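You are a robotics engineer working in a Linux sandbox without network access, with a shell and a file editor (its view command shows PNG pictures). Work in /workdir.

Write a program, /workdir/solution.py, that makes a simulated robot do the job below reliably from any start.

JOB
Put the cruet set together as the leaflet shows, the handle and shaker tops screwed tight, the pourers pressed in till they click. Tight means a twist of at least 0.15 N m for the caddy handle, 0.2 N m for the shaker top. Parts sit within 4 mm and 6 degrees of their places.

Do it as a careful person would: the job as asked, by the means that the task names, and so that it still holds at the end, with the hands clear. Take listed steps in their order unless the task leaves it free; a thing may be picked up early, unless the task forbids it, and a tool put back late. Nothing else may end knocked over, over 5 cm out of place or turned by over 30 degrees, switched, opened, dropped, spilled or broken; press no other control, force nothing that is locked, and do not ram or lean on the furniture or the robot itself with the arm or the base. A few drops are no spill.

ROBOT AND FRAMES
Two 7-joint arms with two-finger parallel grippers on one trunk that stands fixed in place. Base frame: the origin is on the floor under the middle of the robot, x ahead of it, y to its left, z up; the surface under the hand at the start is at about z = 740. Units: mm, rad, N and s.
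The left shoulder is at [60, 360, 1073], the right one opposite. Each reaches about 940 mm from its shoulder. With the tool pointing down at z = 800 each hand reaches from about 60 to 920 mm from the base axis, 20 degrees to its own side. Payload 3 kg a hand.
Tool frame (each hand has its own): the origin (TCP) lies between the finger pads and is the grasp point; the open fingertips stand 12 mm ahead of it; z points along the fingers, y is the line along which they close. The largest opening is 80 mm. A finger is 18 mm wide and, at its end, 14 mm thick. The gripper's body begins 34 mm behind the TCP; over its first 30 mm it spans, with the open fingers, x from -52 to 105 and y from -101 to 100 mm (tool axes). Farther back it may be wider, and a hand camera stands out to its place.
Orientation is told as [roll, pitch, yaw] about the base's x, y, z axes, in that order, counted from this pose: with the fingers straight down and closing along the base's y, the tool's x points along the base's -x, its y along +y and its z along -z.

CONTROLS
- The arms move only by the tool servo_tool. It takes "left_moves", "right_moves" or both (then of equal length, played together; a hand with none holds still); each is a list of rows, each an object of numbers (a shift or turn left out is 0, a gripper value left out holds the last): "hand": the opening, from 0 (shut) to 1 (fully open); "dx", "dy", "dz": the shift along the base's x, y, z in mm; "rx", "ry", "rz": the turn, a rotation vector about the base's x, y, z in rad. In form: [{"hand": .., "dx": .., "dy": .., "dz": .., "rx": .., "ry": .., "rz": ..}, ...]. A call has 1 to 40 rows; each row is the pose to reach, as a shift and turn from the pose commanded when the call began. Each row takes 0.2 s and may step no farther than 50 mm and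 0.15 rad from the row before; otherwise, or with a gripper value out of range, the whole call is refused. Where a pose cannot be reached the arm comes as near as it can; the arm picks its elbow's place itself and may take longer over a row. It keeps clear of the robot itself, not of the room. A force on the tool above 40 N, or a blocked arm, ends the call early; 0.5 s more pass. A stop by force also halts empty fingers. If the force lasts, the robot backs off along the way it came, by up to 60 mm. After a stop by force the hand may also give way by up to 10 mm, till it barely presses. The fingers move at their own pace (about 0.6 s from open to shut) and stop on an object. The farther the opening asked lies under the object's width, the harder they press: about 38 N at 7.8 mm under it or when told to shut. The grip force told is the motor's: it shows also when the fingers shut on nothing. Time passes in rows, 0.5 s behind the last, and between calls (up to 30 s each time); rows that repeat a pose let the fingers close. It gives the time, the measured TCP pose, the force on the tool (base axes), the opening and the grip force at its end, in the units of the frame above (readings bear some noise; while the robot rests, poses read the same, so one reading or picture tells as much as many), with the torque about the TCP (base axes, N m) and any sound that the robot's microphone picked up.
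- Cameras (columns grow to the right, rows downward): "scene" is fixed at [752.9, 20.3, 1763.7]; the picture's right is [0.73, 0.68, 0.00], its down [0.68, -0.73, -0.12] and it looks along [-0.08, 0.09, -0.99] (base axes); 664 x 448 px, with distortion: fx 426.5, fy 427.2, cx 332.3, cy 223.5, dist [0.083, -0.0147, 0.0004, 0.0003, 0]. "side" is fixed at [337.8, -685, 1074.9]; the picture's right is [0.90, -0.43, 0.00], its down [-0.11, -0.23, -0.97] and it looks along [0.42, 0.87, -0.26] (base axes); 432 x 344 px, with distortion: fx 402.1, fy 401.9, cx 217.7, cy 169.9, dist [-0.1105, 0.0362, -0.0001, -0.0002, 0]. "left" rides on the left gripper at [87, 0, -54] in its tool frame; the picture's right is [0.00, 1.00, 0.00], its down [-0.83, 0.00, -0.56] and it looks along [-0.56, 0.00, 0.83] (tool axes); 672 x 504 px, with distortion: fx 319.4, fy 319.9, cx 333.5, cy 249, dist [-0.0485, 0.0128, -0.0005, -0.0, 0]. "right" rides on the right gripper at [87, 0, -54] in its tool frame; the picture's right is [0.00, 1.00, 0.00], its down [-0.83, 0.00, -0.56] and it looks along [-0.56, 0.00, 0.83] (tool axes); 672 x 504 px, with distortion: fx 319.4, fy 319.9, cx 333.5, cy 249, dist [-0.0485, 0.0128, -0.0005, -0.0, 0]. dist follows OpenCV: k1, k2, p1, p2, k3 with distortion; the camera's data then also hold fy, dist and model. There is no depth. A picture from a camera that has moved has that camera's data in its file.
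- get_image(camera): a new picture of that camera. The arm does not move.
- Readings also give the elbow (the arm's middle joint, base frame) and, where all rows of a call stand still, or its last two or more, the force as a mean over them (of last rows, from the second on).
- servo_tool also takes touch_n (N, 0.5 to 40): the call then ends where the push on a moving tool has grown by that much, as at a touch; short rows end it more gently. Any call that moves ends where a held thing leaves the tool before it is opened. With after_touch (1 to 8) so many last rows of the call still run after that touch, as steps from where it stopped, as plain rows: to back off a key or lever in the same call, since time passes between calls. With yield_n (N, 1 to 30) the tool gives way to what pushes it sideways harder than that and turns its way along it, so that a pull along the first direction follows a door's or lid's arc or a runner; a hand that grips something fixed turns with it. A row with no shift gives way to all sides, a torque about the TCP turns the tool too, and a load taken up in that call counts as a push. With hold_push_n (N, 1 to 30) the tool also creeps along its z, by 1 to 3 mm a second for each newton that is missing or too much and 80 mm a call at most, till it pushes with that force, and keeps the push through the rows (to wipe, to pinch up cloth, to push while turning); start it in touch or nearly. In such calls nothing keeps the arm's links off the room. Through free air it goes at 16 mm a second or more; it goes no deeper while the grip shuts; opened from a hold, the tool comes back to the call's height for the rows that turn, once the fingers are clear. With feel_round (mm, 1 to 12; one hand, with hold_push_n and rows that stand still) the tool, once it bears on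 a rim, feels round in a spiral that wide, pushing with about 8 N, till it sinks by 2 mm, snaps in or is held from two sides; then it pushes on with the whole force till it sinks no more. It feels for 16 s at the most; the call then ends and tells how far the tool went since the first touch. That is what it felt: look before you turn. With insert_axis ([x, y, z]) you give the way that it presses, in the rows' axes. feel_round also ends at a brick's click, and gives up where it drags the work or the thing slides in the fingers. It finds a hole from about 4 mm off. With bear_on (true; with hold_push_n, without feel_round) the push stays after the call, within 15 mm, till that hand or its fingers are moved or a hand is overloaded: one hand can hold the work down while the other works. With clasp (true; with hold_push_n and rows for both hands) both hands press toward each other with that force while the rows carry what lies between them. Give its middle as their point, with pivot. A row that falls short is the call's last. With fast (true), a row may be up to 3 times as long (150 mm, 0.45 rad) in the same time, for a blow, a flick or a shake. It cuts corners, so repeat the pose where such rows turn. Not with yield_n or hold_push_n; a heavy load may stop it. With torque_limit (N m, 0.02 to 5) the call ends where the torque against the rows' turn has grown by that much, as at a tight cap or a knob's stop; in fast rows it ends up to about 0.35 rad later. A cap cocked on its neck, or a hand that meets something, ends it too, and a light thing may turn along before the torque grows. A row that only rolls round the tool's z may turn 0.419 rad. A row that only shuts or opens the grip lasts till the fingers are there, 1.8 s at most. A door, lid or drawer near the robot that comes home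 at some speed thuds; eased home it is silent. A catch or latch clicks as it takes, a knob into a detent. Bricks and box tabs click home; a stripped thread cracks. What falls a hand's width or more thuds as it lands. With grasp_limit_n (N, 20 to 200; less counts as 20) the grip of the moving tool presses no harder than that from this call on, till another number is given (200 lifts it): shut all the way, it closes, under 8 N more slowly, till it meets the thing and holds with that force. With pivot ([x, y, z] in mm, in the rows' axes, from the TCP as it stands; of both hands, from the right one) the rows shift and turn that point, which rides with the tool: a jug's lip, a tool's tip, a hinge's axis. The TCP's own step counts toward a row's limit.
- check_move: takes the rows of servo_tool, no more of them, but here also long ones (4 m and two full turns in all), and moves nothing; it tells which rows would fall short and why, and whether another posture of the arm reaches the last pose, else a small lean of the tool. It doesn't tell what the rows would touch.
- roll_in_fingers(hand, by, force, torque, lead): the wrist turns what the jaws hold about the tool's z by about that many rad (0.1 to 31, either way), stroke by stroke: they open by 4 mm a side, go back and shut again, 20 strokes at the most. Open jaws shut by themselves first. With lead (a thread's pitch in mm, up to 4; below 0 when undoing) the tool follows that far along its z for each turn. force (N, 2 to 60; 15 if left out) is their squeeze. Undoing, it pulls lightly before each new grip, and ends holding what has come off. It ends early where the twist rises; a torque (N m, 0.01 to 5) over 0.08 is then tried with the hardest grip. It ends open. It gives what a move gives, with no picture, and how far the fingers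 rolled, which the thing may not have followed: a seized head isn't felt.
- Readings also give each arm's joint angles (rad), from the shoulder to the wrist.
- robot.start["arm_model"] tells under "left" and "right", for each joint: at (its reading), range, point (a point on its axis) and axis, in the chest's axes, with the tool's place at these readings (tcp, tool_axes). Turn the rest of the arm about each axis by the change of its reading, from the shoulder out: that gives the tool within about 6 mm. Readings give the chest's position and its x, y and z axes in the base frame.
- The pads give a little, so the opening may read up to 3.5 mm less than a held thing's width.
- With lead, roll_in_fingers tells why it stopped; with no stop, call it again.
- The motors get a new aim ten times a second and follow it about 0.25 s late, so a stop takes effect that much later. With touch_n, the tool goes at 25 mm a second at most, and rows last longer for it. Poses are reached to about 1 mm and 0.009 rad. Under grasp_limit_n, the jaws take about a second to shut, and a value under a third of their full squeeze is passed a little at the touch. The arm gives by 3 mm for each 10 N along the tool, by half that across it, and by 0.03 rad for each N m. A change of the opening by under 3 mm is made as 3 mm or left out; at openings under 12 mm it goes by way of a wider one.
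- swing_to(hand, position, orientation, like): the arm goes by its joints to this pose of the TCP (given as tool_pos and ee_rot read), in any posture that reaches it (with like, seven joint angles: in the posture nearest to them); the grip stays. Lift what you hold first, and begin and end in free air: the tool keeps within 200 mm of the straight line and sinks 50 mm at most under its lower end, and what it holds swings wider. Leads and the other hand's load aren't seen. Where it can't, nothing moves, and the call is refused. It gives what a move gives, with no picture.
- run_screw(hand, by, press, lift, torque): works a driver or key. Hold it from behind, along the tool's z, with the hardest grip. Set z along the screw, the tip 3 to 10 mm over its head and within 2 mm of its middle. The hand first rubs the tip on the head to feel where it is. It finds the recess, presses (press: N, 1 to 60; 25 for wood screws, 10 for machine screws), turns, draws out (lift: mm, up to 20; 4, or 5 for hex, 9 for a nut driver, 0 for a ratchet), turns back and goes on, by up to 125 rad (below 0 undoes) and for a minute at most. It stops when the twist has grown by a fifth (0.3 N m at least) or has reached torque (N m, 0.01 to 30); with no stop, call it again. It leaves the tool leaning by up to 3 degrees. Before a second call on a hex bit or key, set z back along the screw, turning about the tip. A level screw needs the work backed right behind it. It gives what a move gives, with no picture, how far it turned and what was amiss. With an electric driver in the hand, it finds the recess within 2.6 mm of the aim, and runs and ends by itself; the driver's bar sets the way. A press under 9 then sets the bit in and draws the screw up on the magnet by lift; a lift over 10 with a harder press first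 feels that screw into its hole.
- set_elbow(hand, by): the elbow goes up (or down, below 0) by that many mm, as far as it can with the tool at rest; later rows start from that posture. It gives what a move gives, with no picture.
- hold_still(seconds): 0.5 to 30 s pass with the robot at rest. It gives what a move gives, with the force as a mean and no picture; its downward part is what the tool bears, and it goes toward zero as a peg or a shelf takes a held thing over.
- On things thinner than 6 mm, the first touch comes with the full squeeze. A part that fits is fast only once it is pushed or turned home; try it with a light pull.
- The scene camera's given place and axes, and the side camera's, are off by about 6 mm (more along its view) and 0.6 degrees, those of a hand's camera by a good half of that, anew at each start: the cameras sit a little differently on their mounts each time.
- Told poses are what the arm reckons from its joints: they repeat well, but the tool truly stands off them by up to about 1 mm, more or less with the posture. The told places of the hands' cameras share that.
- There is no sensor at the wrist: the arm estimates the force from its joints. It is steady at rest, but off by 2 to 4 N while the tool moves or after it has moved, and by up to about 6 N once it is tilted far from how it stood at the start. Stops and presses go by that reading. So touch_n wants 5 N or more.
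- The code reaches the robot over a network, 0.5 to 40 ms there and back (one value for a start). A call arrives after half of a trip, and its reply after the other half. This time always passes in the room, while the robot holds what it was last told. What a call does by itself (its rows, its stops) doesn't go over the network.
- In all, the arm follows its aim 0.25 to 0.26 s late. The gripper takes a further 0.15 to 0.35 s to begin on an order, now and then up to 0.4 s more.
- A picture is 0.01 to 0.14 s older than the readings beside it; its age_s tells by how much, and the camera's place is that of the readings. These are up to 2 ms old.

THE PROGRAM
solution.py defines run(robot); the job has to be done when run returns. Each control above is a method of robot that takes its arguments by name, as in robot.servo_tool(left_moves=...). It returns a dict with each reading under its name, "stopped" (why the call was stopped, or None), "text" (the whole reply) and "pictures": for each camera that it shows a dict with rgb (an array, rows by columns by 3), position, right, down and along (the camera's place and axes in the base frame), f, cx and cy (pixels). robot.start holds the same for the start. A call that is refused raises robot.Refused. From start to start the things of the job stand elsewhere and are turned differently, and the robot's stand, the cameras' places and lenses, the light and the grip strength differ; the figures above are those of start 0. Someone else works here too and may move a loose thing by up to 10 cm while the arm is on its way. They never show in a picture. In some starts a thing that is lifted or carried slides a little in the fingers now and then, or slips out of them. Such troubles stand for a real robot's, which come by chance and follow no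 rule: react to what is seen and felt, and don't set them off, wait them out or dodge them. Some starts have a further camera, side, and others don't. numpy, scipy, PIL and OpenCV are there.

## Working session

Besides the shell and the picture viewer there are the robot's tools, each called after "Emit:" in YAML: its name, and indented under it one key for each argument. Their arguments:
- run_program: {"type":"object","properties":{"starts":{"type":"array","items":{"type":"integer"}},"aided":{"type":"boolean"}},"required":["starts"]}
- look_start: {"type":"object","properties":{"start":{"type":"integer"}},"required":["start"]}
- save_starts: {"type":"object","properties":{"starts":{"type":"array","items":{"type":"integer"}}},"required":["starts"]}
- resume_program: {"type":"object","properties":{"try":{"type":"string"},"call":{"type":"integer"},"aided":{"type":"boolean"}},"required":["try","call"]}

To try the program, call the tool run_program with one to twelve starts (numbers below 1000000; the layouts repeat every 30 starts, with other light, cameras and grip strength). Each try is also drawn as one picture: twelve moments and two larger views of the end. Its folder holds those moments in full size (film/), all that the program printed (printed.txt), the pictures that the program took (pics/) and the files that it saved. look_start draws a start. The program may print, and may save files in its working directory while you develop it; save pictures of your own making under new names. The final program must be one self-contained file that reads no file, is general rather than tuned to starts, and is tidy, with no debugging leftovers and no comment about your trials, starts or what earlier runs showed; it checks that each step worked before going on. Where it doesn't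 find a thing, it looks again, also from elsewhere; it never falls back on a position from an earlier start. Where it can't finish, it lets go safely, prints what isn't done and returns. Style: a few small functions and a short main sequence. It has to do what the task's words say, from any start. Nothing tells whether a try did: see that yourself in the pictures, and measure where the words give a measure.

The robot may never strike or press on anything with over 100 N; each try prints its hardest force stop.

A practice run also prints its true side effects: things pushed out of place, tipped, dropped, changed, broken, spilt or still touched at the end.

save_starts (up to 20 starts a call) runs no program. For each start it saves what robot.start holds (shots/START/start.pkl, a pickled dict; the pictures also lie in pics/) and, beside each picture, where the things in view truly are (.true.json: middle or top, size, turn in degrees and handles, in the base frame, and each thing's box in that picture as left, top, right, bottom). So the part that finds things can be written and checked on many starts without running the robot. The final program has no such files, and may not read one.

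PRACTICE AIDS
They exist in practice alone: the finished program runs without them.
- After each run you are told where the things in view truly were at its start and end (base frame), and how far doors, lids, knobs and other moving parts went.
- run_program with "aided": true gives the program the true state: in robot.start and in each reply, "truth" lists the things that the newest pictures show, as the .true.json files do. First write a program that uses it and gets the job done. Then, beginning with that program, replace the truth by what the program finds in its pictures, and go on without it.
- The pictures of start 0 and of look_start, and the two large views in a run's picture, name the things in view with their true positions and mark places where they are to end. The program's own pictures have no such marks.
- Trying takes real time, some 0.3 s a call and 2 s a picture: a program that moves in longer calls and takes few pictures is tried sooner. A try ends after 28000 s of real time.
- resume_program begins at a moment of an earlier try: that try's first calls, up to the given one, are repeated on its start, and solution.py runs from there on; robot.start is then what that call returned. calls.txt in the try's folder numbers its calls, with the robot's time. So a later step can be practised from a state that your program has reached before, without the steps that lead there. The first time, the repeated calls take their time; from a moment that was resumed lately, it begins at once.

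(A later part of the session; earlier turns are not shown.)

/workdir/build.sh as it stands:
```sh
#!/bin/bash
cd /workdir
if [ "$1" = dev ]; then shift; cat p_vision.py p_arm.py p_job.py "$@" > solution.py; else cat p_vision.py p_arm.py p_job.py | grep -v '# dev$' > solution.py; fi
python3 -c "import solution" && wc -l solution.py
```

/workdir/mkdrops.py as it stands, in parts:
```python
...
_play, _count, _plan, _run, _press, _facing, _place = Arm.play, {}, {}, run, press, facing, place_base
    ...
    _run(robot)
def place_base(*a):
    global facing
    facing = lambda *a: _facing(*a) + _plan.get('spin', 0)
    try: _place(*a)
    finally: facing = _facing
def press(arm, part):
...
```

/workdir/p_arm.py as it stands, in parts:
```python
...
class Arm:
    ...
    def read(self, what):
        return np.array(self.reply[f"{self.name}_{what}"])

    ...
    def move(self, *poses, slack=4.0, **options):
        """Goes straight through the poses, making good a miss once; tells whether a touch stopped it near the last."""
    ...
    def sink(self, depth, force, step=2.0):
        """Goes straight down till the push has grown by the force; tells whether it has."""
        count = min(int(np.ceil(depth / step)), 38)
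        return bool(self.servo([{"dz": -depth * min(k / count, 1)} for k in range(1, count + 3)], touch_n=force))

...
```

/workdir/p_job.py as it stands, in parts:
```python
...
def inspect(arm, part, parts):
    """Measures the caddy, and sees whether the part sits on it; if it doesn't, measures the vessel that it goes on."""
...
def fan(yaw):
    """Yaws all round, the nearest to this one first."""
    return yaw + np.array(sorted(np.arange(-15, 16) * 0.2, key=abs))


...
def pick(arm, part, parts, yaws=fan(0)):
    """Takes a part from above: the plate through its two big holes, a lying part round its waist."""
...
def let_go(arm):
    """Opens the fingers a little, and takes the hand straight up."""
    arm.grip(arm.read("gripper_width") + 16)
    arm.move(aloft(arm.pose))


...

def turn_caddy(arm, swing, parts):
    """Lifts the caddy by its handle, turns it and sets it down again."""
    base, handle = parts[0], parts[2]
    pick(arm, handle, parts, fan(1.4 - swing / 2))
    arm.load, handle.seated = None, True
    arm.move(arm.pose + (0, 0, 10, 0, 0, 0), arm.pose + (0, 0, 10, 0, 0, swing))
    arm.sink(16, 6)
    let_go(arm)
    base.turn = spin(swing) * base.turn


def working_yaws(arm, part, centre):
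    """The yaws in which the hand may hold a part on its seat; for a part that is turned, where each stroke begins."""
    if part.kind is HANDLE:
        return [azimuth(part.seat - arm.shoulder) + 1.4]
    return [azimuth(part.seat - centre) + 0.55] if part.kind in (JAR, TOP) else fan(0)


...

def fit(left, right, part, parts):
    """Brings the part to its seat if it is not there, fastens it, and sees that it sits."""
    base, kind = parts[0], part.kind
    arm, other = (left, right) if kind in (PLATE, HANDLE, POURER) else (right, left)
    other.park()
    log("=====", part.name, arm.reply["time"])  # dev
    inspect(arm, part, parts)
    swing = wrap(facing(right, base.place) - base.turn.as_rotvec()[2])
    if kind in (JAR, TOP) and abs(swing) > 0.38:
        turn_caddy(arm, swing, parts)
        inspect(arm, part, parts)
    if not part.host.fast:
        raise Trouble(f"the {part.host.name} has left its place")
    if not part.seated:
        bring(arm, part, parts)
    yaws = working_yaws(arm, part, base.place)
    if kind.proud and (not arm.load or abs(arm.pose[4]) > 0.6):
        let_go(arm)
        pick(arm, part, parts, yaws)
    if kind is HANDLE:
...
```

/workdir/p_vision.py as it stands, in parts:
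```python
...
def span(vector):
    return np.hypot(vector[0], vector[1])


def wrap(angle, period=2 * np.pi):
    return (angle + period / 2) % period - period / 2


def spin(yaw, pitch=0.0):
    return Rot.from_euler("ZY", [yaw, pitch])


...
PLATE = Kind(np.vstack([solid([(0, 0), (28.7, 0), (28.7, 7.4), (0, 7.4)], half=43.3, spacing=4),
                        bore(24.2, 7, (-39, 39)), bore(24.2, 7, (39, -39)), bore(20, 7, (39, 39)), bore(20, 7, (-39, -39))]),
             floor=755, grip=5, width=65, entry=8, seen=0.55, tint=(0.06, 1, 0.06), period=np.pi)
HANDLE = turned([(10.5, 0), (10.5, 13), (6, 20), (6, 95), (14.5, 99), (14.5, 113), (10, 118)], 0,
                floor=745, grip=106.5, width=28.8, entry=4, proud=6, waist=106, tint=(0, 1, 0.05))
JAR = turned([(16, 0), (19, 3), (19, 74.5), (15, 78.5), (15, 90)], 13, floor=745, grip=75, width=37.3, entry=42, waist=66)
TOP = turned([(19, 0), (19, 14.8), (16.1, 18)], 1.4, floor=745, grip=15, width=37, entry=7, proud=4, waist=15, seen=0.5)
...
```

```bash
cd /workdir; for f in p_vision p_arm p_job; do cp $f.py old/${f}_v5.py; done
python3 - <<'E'
s=open('p_job.py').read()
a=s.index('def turn_caddy'); b=s.index('def working_yaws')
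s=s[:a]+'''def move_caddy(arm, spot, swing, parts):
    """Lifts the caddy a little by its handle, brings it to the spot, turns it and sets it down again."""
    base, handle = parts[0], parts[2]
    pick(arm, handle, parts, fan(1.4 - swing / 2))
    arm.load, handle.seated = None, True
    lifted = arm.pose + (0, 0, 10, 0, 0, 0)
    there = np.array([*spot[:2], *lifted[2:]])
    arm.move(lifted)
    arm.move(there, there + (0, 0, 0, 0, 0, swing), touch_n=12)
    arm.sink(16, 6)
    let_go(arm)
    base.place, base.turn = spot, spin(swing) * base.turn


'''+s[b:]
s=s.replace('def fit(left, right, part, parts):','def fit(left, right, part, parts, spot):')
s=s.replace('''    swing = wrap(facing(right, base.place) - base.turn.as_rotvec()[2])
    if kind in (JAR, TOP) and abs(swing) > 0.38:
        turn_caddy(arm, swing, parts)
        inspect(arm, part, parts)
''','''    astray, swing = span(base.place - spot) > 25, wrap(facing(right, spot) - base.turn.as_rotvec()[2])
    if kind is PLATE and astray and not part.handled:
        base.fast = False
    elif kind in (JAR, TOP) and (astray or abs(swing) > 0.38):
        move_caddy(arm, spot, swing, parts)
        inspect(arm, part, parts)
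''')
s=s.replace('fit(left, right, part, parts)\n','fit(left, right, part, parts, spot)\n')
open('p_job.py','w').write(s)
s=open('mkdrops.py').read()
s=s.replace('''def place_base(*a):
    global facing
    facing = lambda *a: _facing(*a) + _plan.get('spin', 0)
    try: _place(*a)
''','''_fit = fit
def fit(left, right, part, parts, spot):
    _fit(left, right, part, parts, spot + (_plan.get('astray2', 0) if part.kind in (PLATE, HANDLE) else 0))
def place_base(*a):
    global facing
    facing = lambda *a: _facing(*a) + _plan.get('spin', 0)
    try: _place(*a[:3], a[3] + _plan.pop('astray', 0) + _plan.get('astray2', 0))
''')
open('mkdrops.py','w').write(s)
E
diff old/p_job_v5.py p_job.py; ./build.sh dev hooks.py; for s in 0 3 11 27; do python3 mock.py $s | cut -c1-200; done
```

```text
417,418c417,418
< def turn_caddy(arm, swing, parts):
<     """Lifts the caddy by its handle, turns it and sets it down again."""
---
> def move_caddy(arm, spot, swing, parts):
>     """Lifts the caddy a little by its handle, brings it to the spot, turns it and sets it down again."""
422c422,425
<     arm.move(arm.pose + (0, 0, 10, 0, 0, 0), arm.pose + (0, 0, 10, 0, 0, swing))
---
>     lifted = arm.pose + (0, 0, 10, 0, 0, 0)
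>     there = np.array([*spot[:2], *lifted[2:]])
>     arm.move(lifted)
>     arm.move(there, there + (0, 0, 0, 0, 0, swing), touch_n=12)
425c428
<     base.turn = spin(swing) * base.turn
---
>     base.place, base.turn = spot, spin(swing) * base.turn
460c463
< def fit(left, right, part, parts):
---
> def fit(left, right, part, parts, spot):
467,469c470,474
<     swing = wrap(facing(right, base.place) - base.turn.as_rotvec()[2])
<     if kind in (JAR, TOP) and abs(swing) > 0.38:
<         turn_caddy(arm, swing, parts)
---
>     astray, swing = span(base.place - spot) > 25, wrap(facing(right, spot) - base.turn.as_rotvec()[2])
>     if kind is PLATE and astray and not part.handled:
>         base.fast = False
>     elif kind in (JAR, TOP) and (astray or abs(swing) > 0.38):
>         move_caddy(arm, spot, swing, parts)
502c507
<                 fit(left, right, part, parts)
---
>                 fit(left, right, part, parts, spot)
1063 solution.py
The cruet set is assembled.
time 1270.6032941977119 calls 609 hits []
[('caddy ', 0, 0, 0), ('galler', 0, 0, 50), ('oil bo', -3, 55, 16), ('vinega', 3, -55, 16), ('shaker', 55, 3, 16), ('shaker', -55, -3, 16), ('caddy ', 0, 0, 58), ('pourer', 3, -55, 125), ('pourer', -3
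The cruet set is assembled.
time 1242.1237244081867 calls 592 hits []
[('caddy ', 0, 0, 0), ('galler', 0, 0, 50), ('oil bo', -7, 55, 16), ('vinega', 7, -55, 16), ('shaker', 55, 7, 16), ('shaker', -55, -7, 16), ('caddy ', 0, 0, 58), ('pourer', 7, -55, 125), ('pourer', -7
The cruet set is assembled.
time 1278.935153271663 calls 616 hits []
[('caddy ', 0, 0, 0), ('galler', 0, 0, 50), ('oil bo', 2, 55, 16), ('vinega', -2, -55, 16), ('shaker', 55, -2, 16), ('shaker', -55, 2, 16), ('caddy ', 0, 0, 58), ('pourer', -2, -55, 125), ('pourer', 2
The cruet set is assembled.
time 1276.5205114145397 calls 612 hits []
[('caddy ', 0, 0, 0), ('galler', 0, 0, 50), ('oil bo', 2, 55, 16), ('vinega', -2, -55, 16), ('shaker', 55, -2, 16), ('shaker', -55, 2, 16), ('caddy ', 0, 0, 58), ('pourer', -2, -55, 125), ('pourer', 2
```

```bash
cd /workdir; head -3 drops.py; ls shots | tr '\n' ' '; grep -h "_PLAN =" runs/02[3-6]_start*/solution.py | sort -u
```

```text
_PLAN = {(469, 221, 1007): {'handle': (9, 0.4), 'pourer of the oil bottle': (9, 0.5)}, (535, 214, 1090): {'gallery plate': (7, 0), 'first jar': (8, -0.6)}, (642, 219, 1086): {'base': (3, 0), 'vinegar bottle': (4, -0.55), 'pourer of the vinegar bottle': (4, 0)}, (626, 284, 1092): {'top of the first jar': (5, 0.6), 'pourer of the oil bottle': (6, -0.5)}, (554, 330, 987): {'second jar': (8, 0.6), 'pourer of the vinegar bottle': (8, 0.5)}, (484, 244, 1055): {'handle': (5, 0), 'top of the second jar': (7, 0)}}
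_play, _count, _plan, _run, _press, _facing, _place = Arm.play, {}, {}, run, press, facing, place_base
0 1 10 11 12 13 14 15 16 17 18 19 2 20 21 22 23 24 25 26 27 28 29 3 4 5 6 7 8 9 _PLAN = {(469, 221, 1007): {'handle': (9, 0.4), 'pourer of the oil bottle': (9, 0.5)}, (535, 214, 1090): {'gallery plate': (7, 0), 'first jar': (8, -0.6)}, (458, 297, 1088): {'top of the first jar': (6, 0), 'oil bottle': (11, 0.55)}, (642, 219, 1086): {'base': (3, 0), 'vinegar bottle': (4, -0.55), 'pourer of the vinegar bottle': (4, 0)}, (589, 353, 1084): {'first jar': (-45, 0), 'pourer of the oil bottle': (-60, 0)}, (610, 255, 1035): {'top of the second jar': (-40, 0), 'vinegar bottle': (-60, 0)}, (622, 174, 1071): {'handle': (-45, 0), 'oil bottle': (-30, 0)}, (623, 230, 1063): {'gallery plate': (-90, 0), 'top of the first jar': (-70, 0)}, (532, 179, 1070): {'spin': -0.7, 'shoulder': 1}}
_PLAN = {(469, 221, 1007): {'handle': (9, 0.4), 'pourer of the oil bottle': (9, 0.5)}, (535, 214, 1090): {'gallery plate': (7, 0), 'first jar': (8, -0.6)}, (642, 219, 1086): {'base': (3, 0), 'vinegar bottle': (4, -0.55), 'pourer of the vinegar bottle': (4, 0)}, (626, 284, 1092): {'top of the first jar': (5, 0.6), 'pourer of the oil bottle': (6, -0.5)}, (554, 330, 987): {'second jar': (8, 0.6), 'pourer of the vinegar bottle': (8, 0.5)}, (484, 244, 1055): {'handle': (5, 0), 'top of the second jar': (7, 0)}}
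```

```bash
cd /workdir; python3 mkdrops.py "{3:{'astray':(-45,-35,0),'handle':(9,0.4)},26:{'astray2':(-45,-35,0),'oil bottle':(6,0.55)},5:{'astray2':(-50,60,0),'spin':-0.5,'pourer of the oil bottle':(6,-0.5)},27:{'first jar':(8,-0.6)},11:{'astray2':(0,-90,0),'second jar':(8,0.6)},13:{'second jar':(6,-0.6),'top of the first jar':(5,0.6)}}"; ./build.sh dev hooks.py drops.py; python3 mock.py 3 | cut -c1-200
```

```text
1103 solution.py
Trouble: the base has left its place
Trouble: the handle slipped in the fingers
Trouble: the handle is not to be seen
Trouble: the handle is not to be seen
Trouble: the handle is not to be seen
Trouble: the handle is not to be seen
Trouble: the handle is not to be seen
Trouble: the handle is not to be seen
Trouble: the handle is not to be seen
Trouble: the handle is not to be seen
Trouble: the handle is not to be seen
Not done: handle, first jar, second jar, top of the first jar, top of the second jar, oil bottle, vinegar bottle, pourer of the oil bottle, pourer of the vinegar bottle
time 641.0448457028751 calls 281 hits []
[('caddy ', 0, 0, 0), ('galler', 0, 0, 50), ('oil bo', 328, -224, 5), ('vinega', 326, -324, 5), ('shaker', 253, -222, 5), ('shaker', 251, -322, 5), ('caddy ', 108, 37, 36), ('pourer', 322, 295, 7), ('
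```

Emit:
run_program:
  starts: [3,26,5,27,11,13]
  aided: true

```text
start 3: the program ran to its end; ended at 1675 s after 1042 calls; force stops 1, the hardest at 40 N; side effects: none; picture: runs/030_start3/film.png
truly, at the start (base frame, mm): caddy base middle [556.0, -14.0, 774.0], turned 53.0 degrees; gallery plate middle [600.0, 257.0, 759.0], turned -94.0 degrees; oil bottle middle [717.0, -224.0, 806.0], turned 89.0 degrees; vinegar bottle middle [715.0, -324.0, 806.0], turned 89.0 degrees; shaker jar middle [642.0, -222.0, 790.0], turned 89.0 degrees; shaker jar middle [640.0, -322.0, 790.0], turned 89.0 degrees; caddy handle middle [700.0, 143.0, 804.0], turned 86.0 degrees; pourer middle [711.0, 295.0, 775.0], turned 86.0 degrees; pourer middle [706.0, 220.0, 775.0], turned 86.0 degrees; shaker top middle [571.0, -221.0, 754.0], turned 89.0 degrees; shaker top middle [569.0, -321.0, 754.0], turned 89.0 degrees; grey caddy tray middle [624.0, 231.0, 750.0], turned -94.0 degrees; grey bottle tray middle [643.0, -272.0, 747.0], turned -91.0 degrees; cruet leaflet middle [891.0, -18.0, 873.0], turned -87.0 degrees
truly, at the end (base frame, mm): caddy base middle [387.0, -2.0, 774.0], turned 42.0 degrees; gallery plate middle [387.0, -2.0, 794.0], turned -47.0 degrees; oil bottle middle [389.0, 52.0, 817.0], turned 146.0 degrees; vinegar bottle middle [385.0, -58.0, 817.0], turned 31.0 degrees; shaker jar middle [442.0, -4.0, 801.0], turned -14.0 degrees; shaker jar middle [331.0, 0.0, 801.0], turned -151.0 degrees; caddy handle middle [387.0, -2.0, 857.0], turned -4.0 degrees; pourer middle [385.0, -58.0, 892.0], turned 118.0 degrees; pourer middle [389.0, 52.0, 892.0], turned 96.0 degrees; shaker top middle [442.0, -4.0, 844.0], turned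 165.0 degrees; shaker top middle [331.0, 0.0, 844.0], turned 28.0 degrees; grey bottle tray middle [643.0, -272.0, 747.0], turned -91.0 degrees; grey caddy tray middle [624.0, 230.0, 750.0], turned -94.0 degrees
Trouble: the base has left its place
Trouble: the handle slipped in the fingers
The cruet set is assembled.

start 26: the program ran to its end; ended at 1659 s after 1032 calls; force stops 0; side effects: none; picture: runs/030_start26/film.png
truly, at the start (base frame, mm): caddy base middle [623.0, 73.0, 774.0], turned -83.0 degrees; gallery plate middle [612.0, 356.0, 759.0], turned -90.0 degrees; oil bottle middle [716.0, -132.0, 806.0], turned 88.0 degrees; vinegar bottle middle [713.0, -232.0, 806.0], turned 88.0 degrees; shaker jar middle [641.0, -129.0, 790.0], turned 88.0 degrees; shaker jar middle [638.0, -229.0, 790.0], turned 88.0 degrees; caddy handle middle [719.0, 249.0, 804.0], turned 90.0 degrees; pourer middle [720.0, 401.0, 775.0], turned 90.0 degrees; pourer middle [720.0, 326.0, 775.0], turned 90.0 degrees; shaker top middle [570.0, -127.0, 754.0], turned 88.0 degrees; shaker top middle [567.0, -227.0, 754.0], turned 88.0 degrees; grey bottle tray middle [641.0, -179.0, 747.0], turned -92.0 degrees; grey caddy tray middle [637.0, 331.0, 750.0], turned -90.0 degrees; tea towel middle [790.0, -449.0, 763.0], its own corners [[923.0, -362.0, 762.0], [906.0, -446.0, 741.0], [693.0, -486.0, 741.0], [813.0, -422.0, 785.0]], 24% lying open
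truly, at the end (base frame, mm): caddy base middle [386.0, 0.0, 774.0], turned -134.0 degrees; gallery plate middle [385.0, 0.0, 794.0], turned -44.0 degrees; oil bottle middle [384.0, 54.0, 817.0], turned -162.0 degrees; vinegar bottle middle [385.0, -55.0, 817.0], turned 31.0 degrees; shaker jar middle [440.0, 2.0, 801.0], turned 43.0 degrees; shaker jar middle [330.0, 0.0, 801.0], turned -166.0 degrees; caddy handle middle [386.0, 0.0, 857.0], turned 99.0 degrees; pourer middle [385.0, -55.0, 892.0], turned 55.0 degrees; pourer middle [384.0, 54.0, 892.0], turned 20.0 degrees; shaker top middle [440.0, 2.0, 844.0], turned -137.0 degrees; shaker top middle [330.0, 0.0, 844.0], turned 17.0 degrees; grey caddy tray middle [637.0, 331.0, 750.0], turned -90.0 degrees
Trouble: the oil bottle slipped in the fingers
Trouble: the right hand fell short
The cruet set is assembled.

start 5: the program ran to its end; ended at 1661 s after 999 calls; force stops 1, the hardest at 40 N; side effects: none; picture: runs/030_start5/film.png
truly, at the start (base frame, mm): caddy base middle [632.0, 88.0, 774.0], turned -178.0 degrees; gallery plate middle [606.0, 370.0, 759.0], turned -85.0 degrees; oil bottle middle [719.0, -106.0, 806.0], turned 91.0 degrees; vinegar bottle middle [721.0, -206.0, 806.0], turned 91.0 degrees; shaker jar middle [644.0, -107.0, 790.0], turned 91.0 degrees; shaker jar middle [646.0, -207.0, 790.0], turned 91.0 degrees; caddy handle middle [722.0, 272.0, 804.0], turned 95.0 degrees; pourer middle [710.0, 424.0, 775.0], turned 95.0 degrees; pourer middle [716.0, 349.0, 775.0], turned 95.0 degrees; shaker top middle [573.0, -108.0, 754.0], turned 91.0 degrees; shaker top middle [575.0, -208.0, 754.0], turned 91.0 degrees; grey caddy tray middle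 [633.0, 347.0, 750.0], turned -85.0 degrees; grey bottle tray middle [647.0, -157.0, 747.0], turned -89.0 degrees; tea towel middle [790.0, -449.0, 763.0], its own corners [[923.0, -362.0, 762.0], [906.0, -446.0, 741.0], [693.0, -486.0, 741.0], [813.0, -422.0, 785.0]], 24% lying open; cruet leaflet middle [913.0, 37.0, 873.0], turned -90.0 degrees
truly, at the end (base frame, mm): caddy base middle [394.0, 0.0, 774.0], turned -135.0 degrees; gallery plate middle [393.0, 0.0, 794.0], turned -45.0 degrees; oil bottle middle [393.0, 55.0, 817.0], turned 149.0 degrees; vinegar bottle middle [392.0, -55.0, 817.0], turned 34.0 degrees; shaker jar middle [449.0, 1.0, 801.0], turned 25.0 degrees; shaker jar middle [337.0, 0.0, 801.0], turned -126.0 degrees; caddy handle middle [394.0, 0.0, 857.0], turned 129.0 degrees; pourer middle [392.0, -55.0, 892.0], turned 50.0 degrees; pourer middle [393.0, 55.0, 892.0], turned -158.0 degrees; shaker top middle [449.0, 1.0, 844.0], turned -156.0 degrees; shaker top middle [337.0, 0.0, 844.0], turned 53.0 degrees; grey caddy tray middle [633.0, 347.0, 750.0], turned -85.0 degrees
Trouble: the pourer of the oil bottle slipped in the fingers
Trouble: the left hand met something
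Trouble: the left hand met something
The cruet set is assembled.

start 27: the program ran to its end; ended at 921 s after 517 calls; force stops 0; side effects: none; picture: runs/030_start27/film.png
truly, at the start (base frame, mm): caddy base middle [801.0, 126.0, 774.0], turned 108.0 degrees; gallery plate middle [753.0, 406.0, 759.0], turned -90.0 degrees; oil bottle middle [852.0, -56.0, 806.0], turned 92.0 degrees; vinegar bottle middle [855.0, -156.0, 806.0], turned 92.0 degrees; shaker jar middle [777.0, -58.0, 790.0], turned 92.0 degrees; shaker jar middle [780.0, -158.0, 790.0], turned 92.0 degrees; caddy handle middle [861.0, 300.0, 804.0], turned 90.0 degrees; pourer middle [861.0, 452.0, 775.0], turned 90.0 degrees; pourer middle [861.0, 377.0, 775.0], turned 90.0 degrees; shaker top middle [706.0, -60.0, 754.0], turned 92.0 degrees; shaker top middle [709.0, -160.0, 754.0], turned 92.0 degrees; grey bottle tray middle [781.0, -108.0, 747.0], turned -88.0 degrees; grey caddy tray middle [778.0, 381.0, 750.0], turned -90.0 degrees
truly, at the end (base frame, mm): caddy base middle [529.0, -1.0, 774.0], turned 130.0 degrees; gallery plate middle [530.0, -1.0, 794.0], turned -50.0 degrees; oil bottle middle [852.0, -56.0, 806.0], turned 92.0 degrees; vinegar bottle middle [855.0, -156.0, 806.0], turned 92.0 degrees; shaker jar middle [641.0, -5.0, 794.0], turned 139.0 degrees; shaker jar middle [780.0, -158.0, 790.0], turned 92.0 degrees; caddy handle middle [529.0, -1.0, 857.0], turned 99.0 degrees; pourer middle [861.0, 452.0, 775.0], turned 90.0 degrees; pourer middle [861.0, 377.0, 775.0], turned 90.0 degrees; shaker top middle [706.0, -60.0, 754.0], turned 92.0 degrees; shaker top middle [709.0, -160.0, 754.0], turned 92.0 degrees
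Trouble: the first jar slipped in the fingers
Trouble: the right hand fell short
Trouble: the right hand fell short
Trouble: the right hand fell short
Trouble: the right hand fell short
Trouble: the right hand fell short
Trouble: the right hand fell short
Trouble: the right hand fell short
Trouble: the right hand fell short
Trouble: the right hand fell short
Not done: first jar, second jar, top of the first jar, top of the second jar, oil bottle, vinegar bottle, pourer of the oil bottle, pourer of the vinegar bottle

start 11: the program ran to its end; ended at 1776 s after 1085 calls; force stops 0; side effects: none; picture: runs/030_start11/film.png
truly, at the start (base frame, mm): caddy base middle [718.0, 99.0, 774.0], turned 171.0 degrees; gallery plate middle [746.0, 433.0, 759.0], turned -86.0 degrees; oil bottle middle [852.0, -74.0, 806.0], turned 98.0 degrees; vinegar bottle middle [867.0, -172.0, 806.0], turned 98.0 degrees; shaker jar middle [778.0, -84.0, 790.0], turned 98.0 degrees; shaker jar middle [792.0, -183.0, 790.0], turned 98.0 degrees; caddy handle middle [860.0, 333.0, 804.0], turned 94.0 degrees; pourer middle [851.0, 484.0, 775.0], turned 94.0 degrees; pourer middle [856.0, 410.0, 775.0], turned 94.0 degrees; shaker top middle [708.0, -95.0, 754.0], turned 98.0 degrees; shaker top middle [722.0, -194.0, 754.0], turned 98.0 degrees; grey bottle tray middle [787.0, -134.0, 747.0], turned -82.0 degrees; tea towel middle [940.0, -399.0, 763.0], its own corners [[1073.0, -312.0, 762.0], [1056.0, -396.0, 741.0], [843.0, -436.0, 741.0], [963.0, -372.0, 785.0]], 24% lying open
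truly, at the end (base frame, mm): caddy base middle [529.0, 0.0, 774.0], turned -143.0 degrees; gallery plate middle [529.0, -1.0, 794.0], turned -54.0 degrees; oil bottle middle [538.0, 54.0, 817.0], turned 53.0 degrees; vinegar bottle middle [522.0, -56.0, 817.0], turned 138.0 degrees; shaker jar middle [584.0, -8.0, 801.0], turned 29.0 degrees; shaker jar middle [474.0, 9.0, 801.0], turned -67.0 degrees; caddy handle middle [529.0, 0.0, 857.0], turned 118.0 degrees; pourer middle [522.0, -56.0, 892.0], turned 136.0 degrees; pourer middle [538.0, 54.0, 892.0], turned 29.0 degrees; shaker top middle [584.0, -8.0, 844.0], turned -154.0 degrees; shaker top middle [474.0, 9.0, 844.0], turned 26.0 degrees
Trouble: the base has left its place
Trouble: the second jar slipped in the fingers
The cruet set is assembled.

start 13: the program ran to its end; ended at 1794 s after 652 calls; force stops 0; side effects: none; picture: runs/030_start13/film.png
truly, at the start (base frame, mm): caddy base middle [575.0, 9.0, 774.0], turned 33.0 degrees; gallery plate middle [600.0, 293.0, 759.0], turned -83.0 degrees; oil bottle middle [726.0, -181.0, 806.0], turned 90.0 degrees; vinegar bottle middle [725.0, -281.0, 806.0], turned 90.0 degrees; shaker jar middle [651.0, -181.0, 790.0], turned 90.0 degrees; shaker jar middle [650.0, -281.0, 790.0], turned 90.0 degrees; caddy handle middle [718.0, 199.0, 804.0], turned 97.0 degrees; pourer middle [702.0, 350.0, 775.0], turned 97.0 degrees; pourer middle [710.0, 275.0, 775.0], turned 97.0 degrees; shaker top middle [580.0, -180.0, 754.0], turned 90.0 degrees; shaker top middle [579.0, -280.0, 754.0], turned 90.0 degrees; grey caddy tray middle [627.0, 271.0, 750.0], turned -83.0 degrees; grey bottle tray middle [653.0, -231.0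, 747.0], turned -90.0 degrees; cruet leaflet middle [919.0, 40.0, 873.0], turned -91.0 degrees
truly, at the end (base frame, mm): caddy base middle [400.0, 0.0, 774.0], turned 66.0 degrees; gallery plate middle [400.0, -1.0, 794.0], turned -24.0 degrees; oil bottle middle [726.0, -181.0, 806.0], turned 90.0 degrees; vinegar bottle middle [725.0, -281.0, 806.0], turned 90.0 degrees; shaker jar middle [451.0, 20.0, 801.0], turned 138.0 degrees; shaker jar middle [356.0, -114.0, 759.0], turned 133.0 degrees; caddy handle middle [400.0, 0.0, 857.0], turned 125.0 degrees; pourer middle [702.0, 350.0, 775.0], turned 97.0 degrees; pourer middle [710.0, 275.0, 775.0], turned 97.0 degrees; shaker top middle [580.0, -180.0, 754.0], turned 90.0 degrees; shaker top middle [579.0, -280.0, 754.0], turned 90.0 degrees; grey caddy tray middle [627.0, 271.0, 750.0], turned -83.0 degrees; grey bottle tray middle [653.0, -231.0, 747.0], turned -90.0 degrees
Trouble: the second jar slipped in the fingers
Trouble: the second jar is not where it was
Trouble: the right hand fell short
Trouble: the right hand fell short
Trouble: the right hand fell short
Trouble: the second jar is not to be seen
Trouble: the right hand fell short
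Trouble: the right hand fell short
Trouble: the right hand fell short
Trouble: the right hand fell short
Not done: second jar, top of the first jar, top of the second jar, oil bottle, vinegar bottle, pourer of the oil bottle, pourer of the vinegar bottle
```

```bash
cd /workdir; for s in 27 13 26 5 3; do echo "#### $s"; grep -n -E "TROUBLE|DROP|miss|=====|sighted .*jar 1|grasp .*jar|T .*jar.*tilt [1-9]" runs/030_start$s/log.txt | awk '/DROP/{f=1} f' | cut -c1-400 | sed -e 's/right hand out of reach, approached as far as the arm can://' | head -34; done
```

```text
#### 27
280:DROP first jar [626.1  -19.6  879.9    0.01  -0.05   0.41]
281:TROUBLE the first jar slipped in the fingers
282:===== first jar 590.8
289:     T first jar err [-14.82 -14.51  79.  ] true [641.0, -5.0, 794.0] yaw 139.0 tilt 23
306: sighted first jar 130 0.31 [784.96 -45.41 761.85] [-0.98 -0.18  0.02]
323: sighted first jar 130 0.32 [781.48 -27.91 761.98] [-0.92 -0.4   0.  ]
340: sighted first jar 130 0.32 [627.61  -3.66 745.  ] [0. 0. 1.]
359:   miss [814.8  -13.7  953.9    0.    -0.39   1.61] [840.49  -9.28 947.65   0.    -0.43   1.71] ['right_joint angles: [0.194, 1.267, 0.583, 0.476, -0.187, 1.328, -1.229]', ' row 11 (row 11: the arm is stretched; short by 28.0 mm and 0.105 rad)']
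360:   miss [814.6  -13.9  954.1   -0.    -0.39   1.61] [840.49  -9.28 947.65   0.    -0.43   1.71] ['right_joint angles: [0.19, 1.255, 0.569, 0.497, -0.171, 1.318, -1.229]', ' row 1 (row 1: the arm is stretched; short by 27.0 mm and 0.105 rad)']
361:TROUBLE the right hand fell short
362:   miss [813.   -15.9  974.5    0.    -0.39   1.61] [ 814.6   -13.9  1080.      0.     -0.39    1.61] ['right_joint angles: [0.202, 1.241, 0.552, 0.459, -0.152, 1.363, -1.227]', ' row 1 (row 1: the arm is stretched; short by 11.0 mm and 0.0 rad)']
363:   miss [811.1  -15.2  985.1    0.    -0.39   1.61] [ 814.6   -13.9  1080.      0.     -0.39    1.61] ['right_joint angles: [0.229, 1.246, 0.506, 0.407, -0.108, 1.4, -1.232]', ' row 1 (row 1: the arm is stretched; short by 24.0 mm and 0.0 rad)']
364:   miss [ 808.8   -16.4  1005.6     0.     -0.39    1.61] [ 811.4   -15.8  1080.      0.     -0.39    1.61] ['right_joint angles: [0.215, 1.187, 0.487, 0.466, -0.082, 1.398, -1.223]', ' row 1 (row 1: the arm is stretched; short by 11.0 mm and 0.0 rad)']
365:   miss [ 807.9   -16.6  1011.4     0.     -0.39    1.61] [ 811.4   -15.8  1080.      0.     -0.39    1.61] ['right_joint angles: [0.22, 1.187, 0.485, 0.449, -0.08, 1.414, -1.223]', ' row 1 (row 1: the arm is stretched; short by 31.0 mm and 0.0 rad)']
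366:   miss [ 806.8   -17.6  1019.7     0.     -0.39    1.61] [ 808.1   -17.   1080.      0.     -0.39    1.61] ['right_joint angles: [0.215, 1.169, 0.485, 0.461, -0.077, 1.419, -1.22]', ' row 1 (row 1: the arm is stretched; short by 26.0 mm and 0.0 rad)']
367:   miss [ 805.1   -18.8  1029.1    -0.     -0.38    1.61] [ 808.1   -17.   1080.      0.     -0.39    1.61] ['right_joint angles: [0.211, 1.131, 0.464, 0.503, -0.059, 1.412, -1.218]', ' row 1 (row 1: the arm is stretched; short by 21.0 mm and 0.0 rad)']
368:===== first jar 706.5
392: sighted first jar 130 0.33 [968.22  54.19 816.26] [-0.02 -1.    0.01]
409: sighted first jar 130 0.3 [955.    50.65 822.09] [ 0.21 -0.98 -0.07]
426: sighted first jar 130 0.36 [968.56  54.12 815.45] [-0.03 -1.    0.01]
428:   miss [866.4  -22.3  953.4   -0.01  -0.44   0.94] [967.24  13.14 955.49   0.    -0.6    1.54] ['right_joint angles: [0.269, 1.222, 0.269, 0.56, -0.009, 1.005, -0.621]', ' row 2 (row 2: the arm is stretched; short by 19.0 mm and 0.105 rad)']
429:   miss [866.4  -22.2  953.6   -0.01  -0.44   0.94] [967.24  13.14 955.49   0.    -0.6    1.54] ['right_joint angles: [0.269, 1.222, 0.269, 0.562, -0.009, 1.005, -0.62]', ' row 1 (row 1: the arm is stretched; short by 21.0 mm and 0.122 rad)']
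430:TROUBLE the right hand fell short
431:   miss [864.5  -22.9  985.3   -0.    -0.43   0.94] [ 866.4   -22.2  1080.     -0.01   -0.44    0.94] ['right_joint angles: [0.281, 1.223, 0.264, 0.475, -0.005, 1.089, -0.611]', ' row 2 (row 2: the arm is stretched; short by 32.0 mm and 0.0 rad)']
432:   miss [863.2  -23.7  995.5   -0.    -0.43   0.94] [ 866.4   -22.2  1080.     -0.01   -0.44    0.94] ['right_joint angles: [0.272, 1.18, 0.265, 0.531, -0.005, 1.077, -0.609]', ' row 1 (row 1: the arm is stretched; short by 21.0 mm and 0.0 rad)']
433:   miss [ 861.7   -24.4  1014.2    -0.01   -0.44    0.94] [ 863.4   -23.8  1080.     -0.01   -0.44    0.94] ['right_joint angles: [0.281, 1.189, 0.262, 0.464, -0.005, 1.131, -0.604]', ' row 1 (row 1: the arm is stretched; short by 10.0 mm and 0.0 rad)']
434:   miss [ 860.3   -25.2  1023.9    -0.     -0.43    0.94] [ 863.4   -23.8  1080.     -0.01   -0.44    0.94] ['right_joint angles: [0.279, 1.173, 0.264, 0.468, -0.005, 1.145, -0.6]', ' row 1 (row 1: the arm is stretched; short by 22.0 mm and 0.0 rad)']
435:   miss [ 858.8   -25.6  1033.8    -0.01   -0.44    0.94] [ 860.2   -25.3  1080.     -0.01   -0.44    0.94] ['right_joint angles: [0.278, 1.155, 0.264, 0.475, -0.005, 1.154, -0.597]', ' row 1 (row 1: the arm is stretched; short by 19.0 mm and 0.0 rad)']
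436:   miss [ 857.    -26.8  1043.6    -0.01   -0.43    0.94] [ 860.2   -25.3  1080.     -0.01   -0.44    0.94] ['right_joint angles: [0.272, 1.127, 0.264, 0.503, -0.003, 1.157, -0.595]', ' row 1 (row 1: the arm is stretched; short by 12.0 mm and 0.0 rad)']
437:===== first jar 791.4
445:   miss [877.7    9.   955.5    0.    -0.56   0.04] [902.12  10.02 954.     0.    -0.6   -0.01] ['right_joint angles: [0.501, 1.318, -0.175, 0.428, -0.087, 0.892, 0.496]', ' row 10 (row 10: the arm is stretched; short by 24.0 mm and 0.07 rad)']
446:   miss [878.5    8.9  956.     0.    -0.56   0.04] [902.12  10.02 954.     0.    -0.6   -0.01] ['right_joint angles: [0.506, 1.297, -0.183, 0.468, -0.08, 0.869, 0.496]', ' row 1 (row 1: the arm is stretched; short by 24.0 mm and 0.07 rad)']
448:TROUBLE the right hand fell short
449:   miss [876.5    7.8  996.8    0.    -0.56   0.04] [ 878.5     8.7  1080.      0.     -0.56    0.04] ['right_joint angles: [0.51, 1.241, -0.187, 0.468, -0.073, 0.927, 0.48]', ' row 2 (row 2: the arm is stretched; short by 21.0 mm and 0.0 rad)']
#### 13
315:DROP second jar [ 558.8  -230.2   845.1     0.      0.      1.27]
316:TROUBLE the second jar slipped in the fingers
317:===== second jar 614.0
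324:     T second jar err [ 202.33 -116.37   78.8 ] true [356.0, -114.0, 759.0] yaw 133.0 tilt 90
343: sighted second jar 130 0.3 [ 652.11 -147.91  761.64] [-0.91 -0.41  0.01]
362: sighted second jar 130 0.35 [ 558.57 -344.73  760.67] [ 0.24  0.97 -0.01]
381: sighted second jar 130 0.35 [ 537.5  -144.67  759.25] [ 0.99 -0.03  0.12]
405:TROUBLE the second jar is not where it was
406:===== second jar 728.2
432: sighted second jar 130 0.28 [834.43 -95.71 760.18] [-0.05 -1.    0.04]
451: sighted second jar 130 0.26 [ 775.52 -266.65  760.21] [0.14 0.99 0.03]
470: sighted second jar 130 0.32 [799.93 -80.3  818.99] [-0.04 -1.   -0.02]
491:   miss [843.4  -63.3  950.7   -0.    -0.37   1.45] [853.26 -58.25 947.53   0.    -0.39   1.5 ] ['right_joint angles: [0.145, 1.265, 0.536, 0.48, -0.175, 1.283, -1.131]', ' row 11 (row 11: the arm is stretched; short by 12.0 mm and 0.052 rad)']
492:   miss [843.3  -63.4  950.6   -0.    -0.37   1.45] [853.26 -58.25 947.53   0.    -0.39   1.5 ] ['right_joint angles: [0.145, 1.264, 0.534, 0.483, -0.175, 1.281, -1.129]', ' row 1 (row 1: the arm is stretched; short by 12.0 mm and 0.052 rad)']
493:TROUBLE the right hand fell short
494:   miss [841.2  -64.3  970.1   -0.    -0.37   1.44] [ 843.3   -63.3  1080.     -0.     -0.37    1.45] ['right_joint angles: [0.138, 1.229, 0.538, 0.497, -0.171, 1.302, -1.121]', ' row 1 (row 1: the arm is stretched; short by 11.0 mm and 0.0 rad)']
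495:   miss [839.3  -64.9  983.    -0.    -0.37   1.44] [ 843.3   -63.3  1080.     -0.     -0.37    1.45] ['right_joint angles: [0.143, 1.183, 0.478, 0.538, -0.108, 1.299, -1.126]', ' row 1 (row 1: the arm is stretched; short by 25.0 mm and 0.0 rad)']
496:   miss [839.   -65.8  996.8   -0.01  -0.38   1.45] [ 839.7   -64.8  1080.     -0.     -0.37    1.45] ['right_joint angles: [0.168, 1.216, 0.475, 0.431, -0.11, 1.36, -1.124]', ' row 1 (row 1: the arm is stretched; short by 19.0 mm and 0.0 rad)']
497:   miss [ 837.1   -66.1  1005.4    -0.     -0.37    1.45] [ 839.7   -64.8  1080.     -0.     -0.37    1.45] ['right_joint angles: [0.154, 1.164, 0.456, 0.508, -0.082, 1.339, -1.124]', ' row 1 (row 1: the arm is stretched; short by 19.0 mm and 0.0 rad)']
498:   miss [ 835.5   -66.1  1016.6    -0.01   -0.37    1.44] [ 837.1   -65.8  1080.     -0.01   -0.37    1.45] ['right_joint angles: [0.171, 1.182, 0.452, 0.44, -0.084, 1.382, -1.121]', ' row 1 (row 1: the arm is stretched; short by 25.0 mm and 0.0 rad)']
499:   miss [ 833.9   -67.4  1027.9    -0.01   -0.38    1.45] [ 837.1   -65.8  1080.     -0.01   -0.37    1.45] ['right_joint angles: [0.161, 1.133, 0.428, 0.503, -0.052, 1.368, -1.121]', ' row 1 (row 1: the arm is stretched; short by 22.0 mm and 0.0 rad)']
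500:===== second jar 847.8
522: sighted second jar 130 0.31 [867.52 -99.02 761.09] [0.11 0.99 0.01]
537: sighted second jar 130 0.29 [849.13 -91.5  761.07] [-0.14  0.99  0.08]
552: sighted second jar 130 0.34 [864.73 -99.21 764.14] [-0.02  1.    0.06]
569:   miss [ 840.   -105.    954.3     0.     -0.27    1.53] [ 850.15 -106.86  947.12    0.     -0.3     1.64] ['right_joint angles: [0.19, 1.213, 0.243, 0.478, 0.028, 1.377, -1.267]', ' row 11 (row 11: the arm is stretched; short by 12.0 mm and 0.122 rad)']
570:   miss [ 839.9  -105.    954.2    -0.     -0.27    1.54] [ 850.15 -106.86  947.12    0.     -0.3     1.64] ['right_joint angles: [0.188, 1.215, 0.244, 0.476, 0.028, 1.379, -1.274]', ' row 1 (row 1: the arm is stretched; short by 12.0 mm and 0.105 rad)']
571:TROUBLE the right hand fell short
572:   miss [ 837.6  -105.8   974.3    -0.     -0.27    1.54] [ 839.9  -105.   1080.     -0.     -0.27    1.54] ['right_joint angles: [0.194, 1.21, 0.246, 0.435, 0.026, 1.426, -1.267]', ' row 1 (row 1: the arm is stretched; short by 11.0 mm and 0.0 rad)']
573:   miss [ 836.2  -106.7   984.7     0.     -0.27    1.54] [ 839.9  -105.   1080.     -0.     -0.27    1.54] ['right_joint angles: [0.188, 1.183, 0.246, 0.456, 0.026, 1.431, -1.265]', ' row 1 (row 1: the arm is stretched; short by 24.0 mm and 0.0 rad)']
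574:   miss [ 834.4  -107.1   995.9     0.     -0.27    1.54] [ 836.2  -106.6  1080.      0.     -0.27    1.54] ['right_joint angles: [0.194, 1.19, 0.25, 0.412, 0.023, 1.466, -1.26]', ' row 1 (row 1: the arm is stretched; short by 21.0 mm and 0.0 rad)']
575:   miss [ 833.4  -107.9  1006.6    -0.     -0.27    1.54] [ 836.2  -106.6  1080.      0.     -0.27    1.54] ['right_joint angles: [0.183, 1.143, 0.255, 0.473, 0.023, 1.45, -1.258]', ' row 1 (row 1: the arm is stretched; short by 18.0 mm and 0.0 rad)']
576:   miss [ 831.   -108.4  1017.7    -0.     -0.27    1.54] [ 833.4  -107.6  1080.     -0.     -0.27    1.54] ['right_joint angles: [0.178, 1.107, 0.25, 0.513, 0.031, 1.449, -1.257]', ' row 1 (row 1: the arm is stretched; short by 25.0 mm and 0.0 rad)']
577:   miss [ 829.2  -108.7  1026.8    -0.     -0.27    1.54] [ 833.4  -107.6  1080.     -0.     -0.27    1.54] ['right_joint angles: [0.185, 1.122, 0.25, 0.459, 0.03, 1.487, -1.251]', ' row 1 (row 1: the arm is stretched; short by 21.0 mm and 0.0 rad)']
#### 26
559:DROP oil bottle [630.4  -53.6  886.7    0.     0.01   0.34]
560:TROUBLE the oil bottle slipped in the fingers
561:===== oil bottle 1129.9
670:   miss [ 361.3  -279.9   965.6     0.01   -0.44    0.89] [ 341.27 -274.7   906.      0.      0.     -0.15] ['right_joint angles: [-0.88, -1.51, 1.133, 3.033, 1.569, 1.607, -1.67]', ' row 9 (row 9: joint 4 at its end (1 is at the shoulder); short by 4.0 mm and 0.122 rad)']
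671:   miss [ 361.2  -280.3   957.9     0.     -0.38    0.78] [ 341.27 -274.7   906.      0.      0.     -0.15] ['right_joint angles: [-0.805, -1.461, 1.161, 3.033, 1.538, 1.482, -1.517]', ' row 2 (row 2: joint 4 at its end (1 is at the shoulder); short by 7.0 mm and 0.122 rad)']
673:TROUBLE the right hand fell short
674:===== oil bottle 1304.6
723:===== vinegar bottle 1395.5
761:===== pourer of the oil bottle 1299.5
803:===== pourer of the vinegar bottle 1555.4
#### 5
635:DROP pourer of the oil bottle [635.5  261.8  796.5   -0.    -0.01  -0.48]
636:TROUBLE the pourer of the oil bottle slipped in the fingers
637:===== pourer of the oil bottle 1267.9
671:   miss [591.7  286.6  767.5   -0.01   0.    -2.65] [591.63 286.33 758.29   0.     0.    -2.65] ['left_joint angles: [-0.202, 0.567, 0.295, 2.218, -0.426, 0.408, -2.206]']
672:TROUBLE the left hand met something
673:===== pourer of the oil bottle 1329.7
707:   miss [614.5  298.6  767.6   -0.     0.    -2.66] [613.96 298.82 758.35   0.     0.    -2.66] ['left_joint angles: [-0.216, 0.604, 0.293, 2.142, -0.394, 0.45, -2.271]']
708:TROUBLE the left hand met something
709:===== pourer of the oil bottle 1393.7
800:===== pourer of the vinegar bottle 1555.0
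#### 3
205:DROP handle [529.5   63.2  875.2   -0.01   0.     0.71]
206:TROUBLE the handle slipped in the fingers
207:===== handle 348.7
430:===== first jar 349.4
457: grasp first jar 814.4 [ 643.2  -220.9   820.      0.01   -0.      0.  ] 37.5 36.9
472:===== second jar 856.1
497: grasp second jar 882.0 [ 640.9 -321.3  819.7    0.     0.     0. ] 37.5 37.3
501:     T second jar err [ 0.52  0.84 -0.31] true [331.0, 0.0, 850.0] yaw -62.0 tilt 1
512:===== top of the first jar 945.5
536: grasp top of the first jar 973.3 [ 572.4  -220.2   760.     -0.     -0.     -0.01] 37.3 37.0
610:===== top of the second jar 1138.9
632: grasp top of the second jar 1166.8 [ 570.1  -319.5   759.4    -0.01    0.      0.  ] 37.3 36.5
698:===== oil bottle 1336.8
737:===== vinegar bottle 1417.6
775:===== pourer of the oil bottle 789.7
817:===== pourer of the vinegar bottle 1576.9
```

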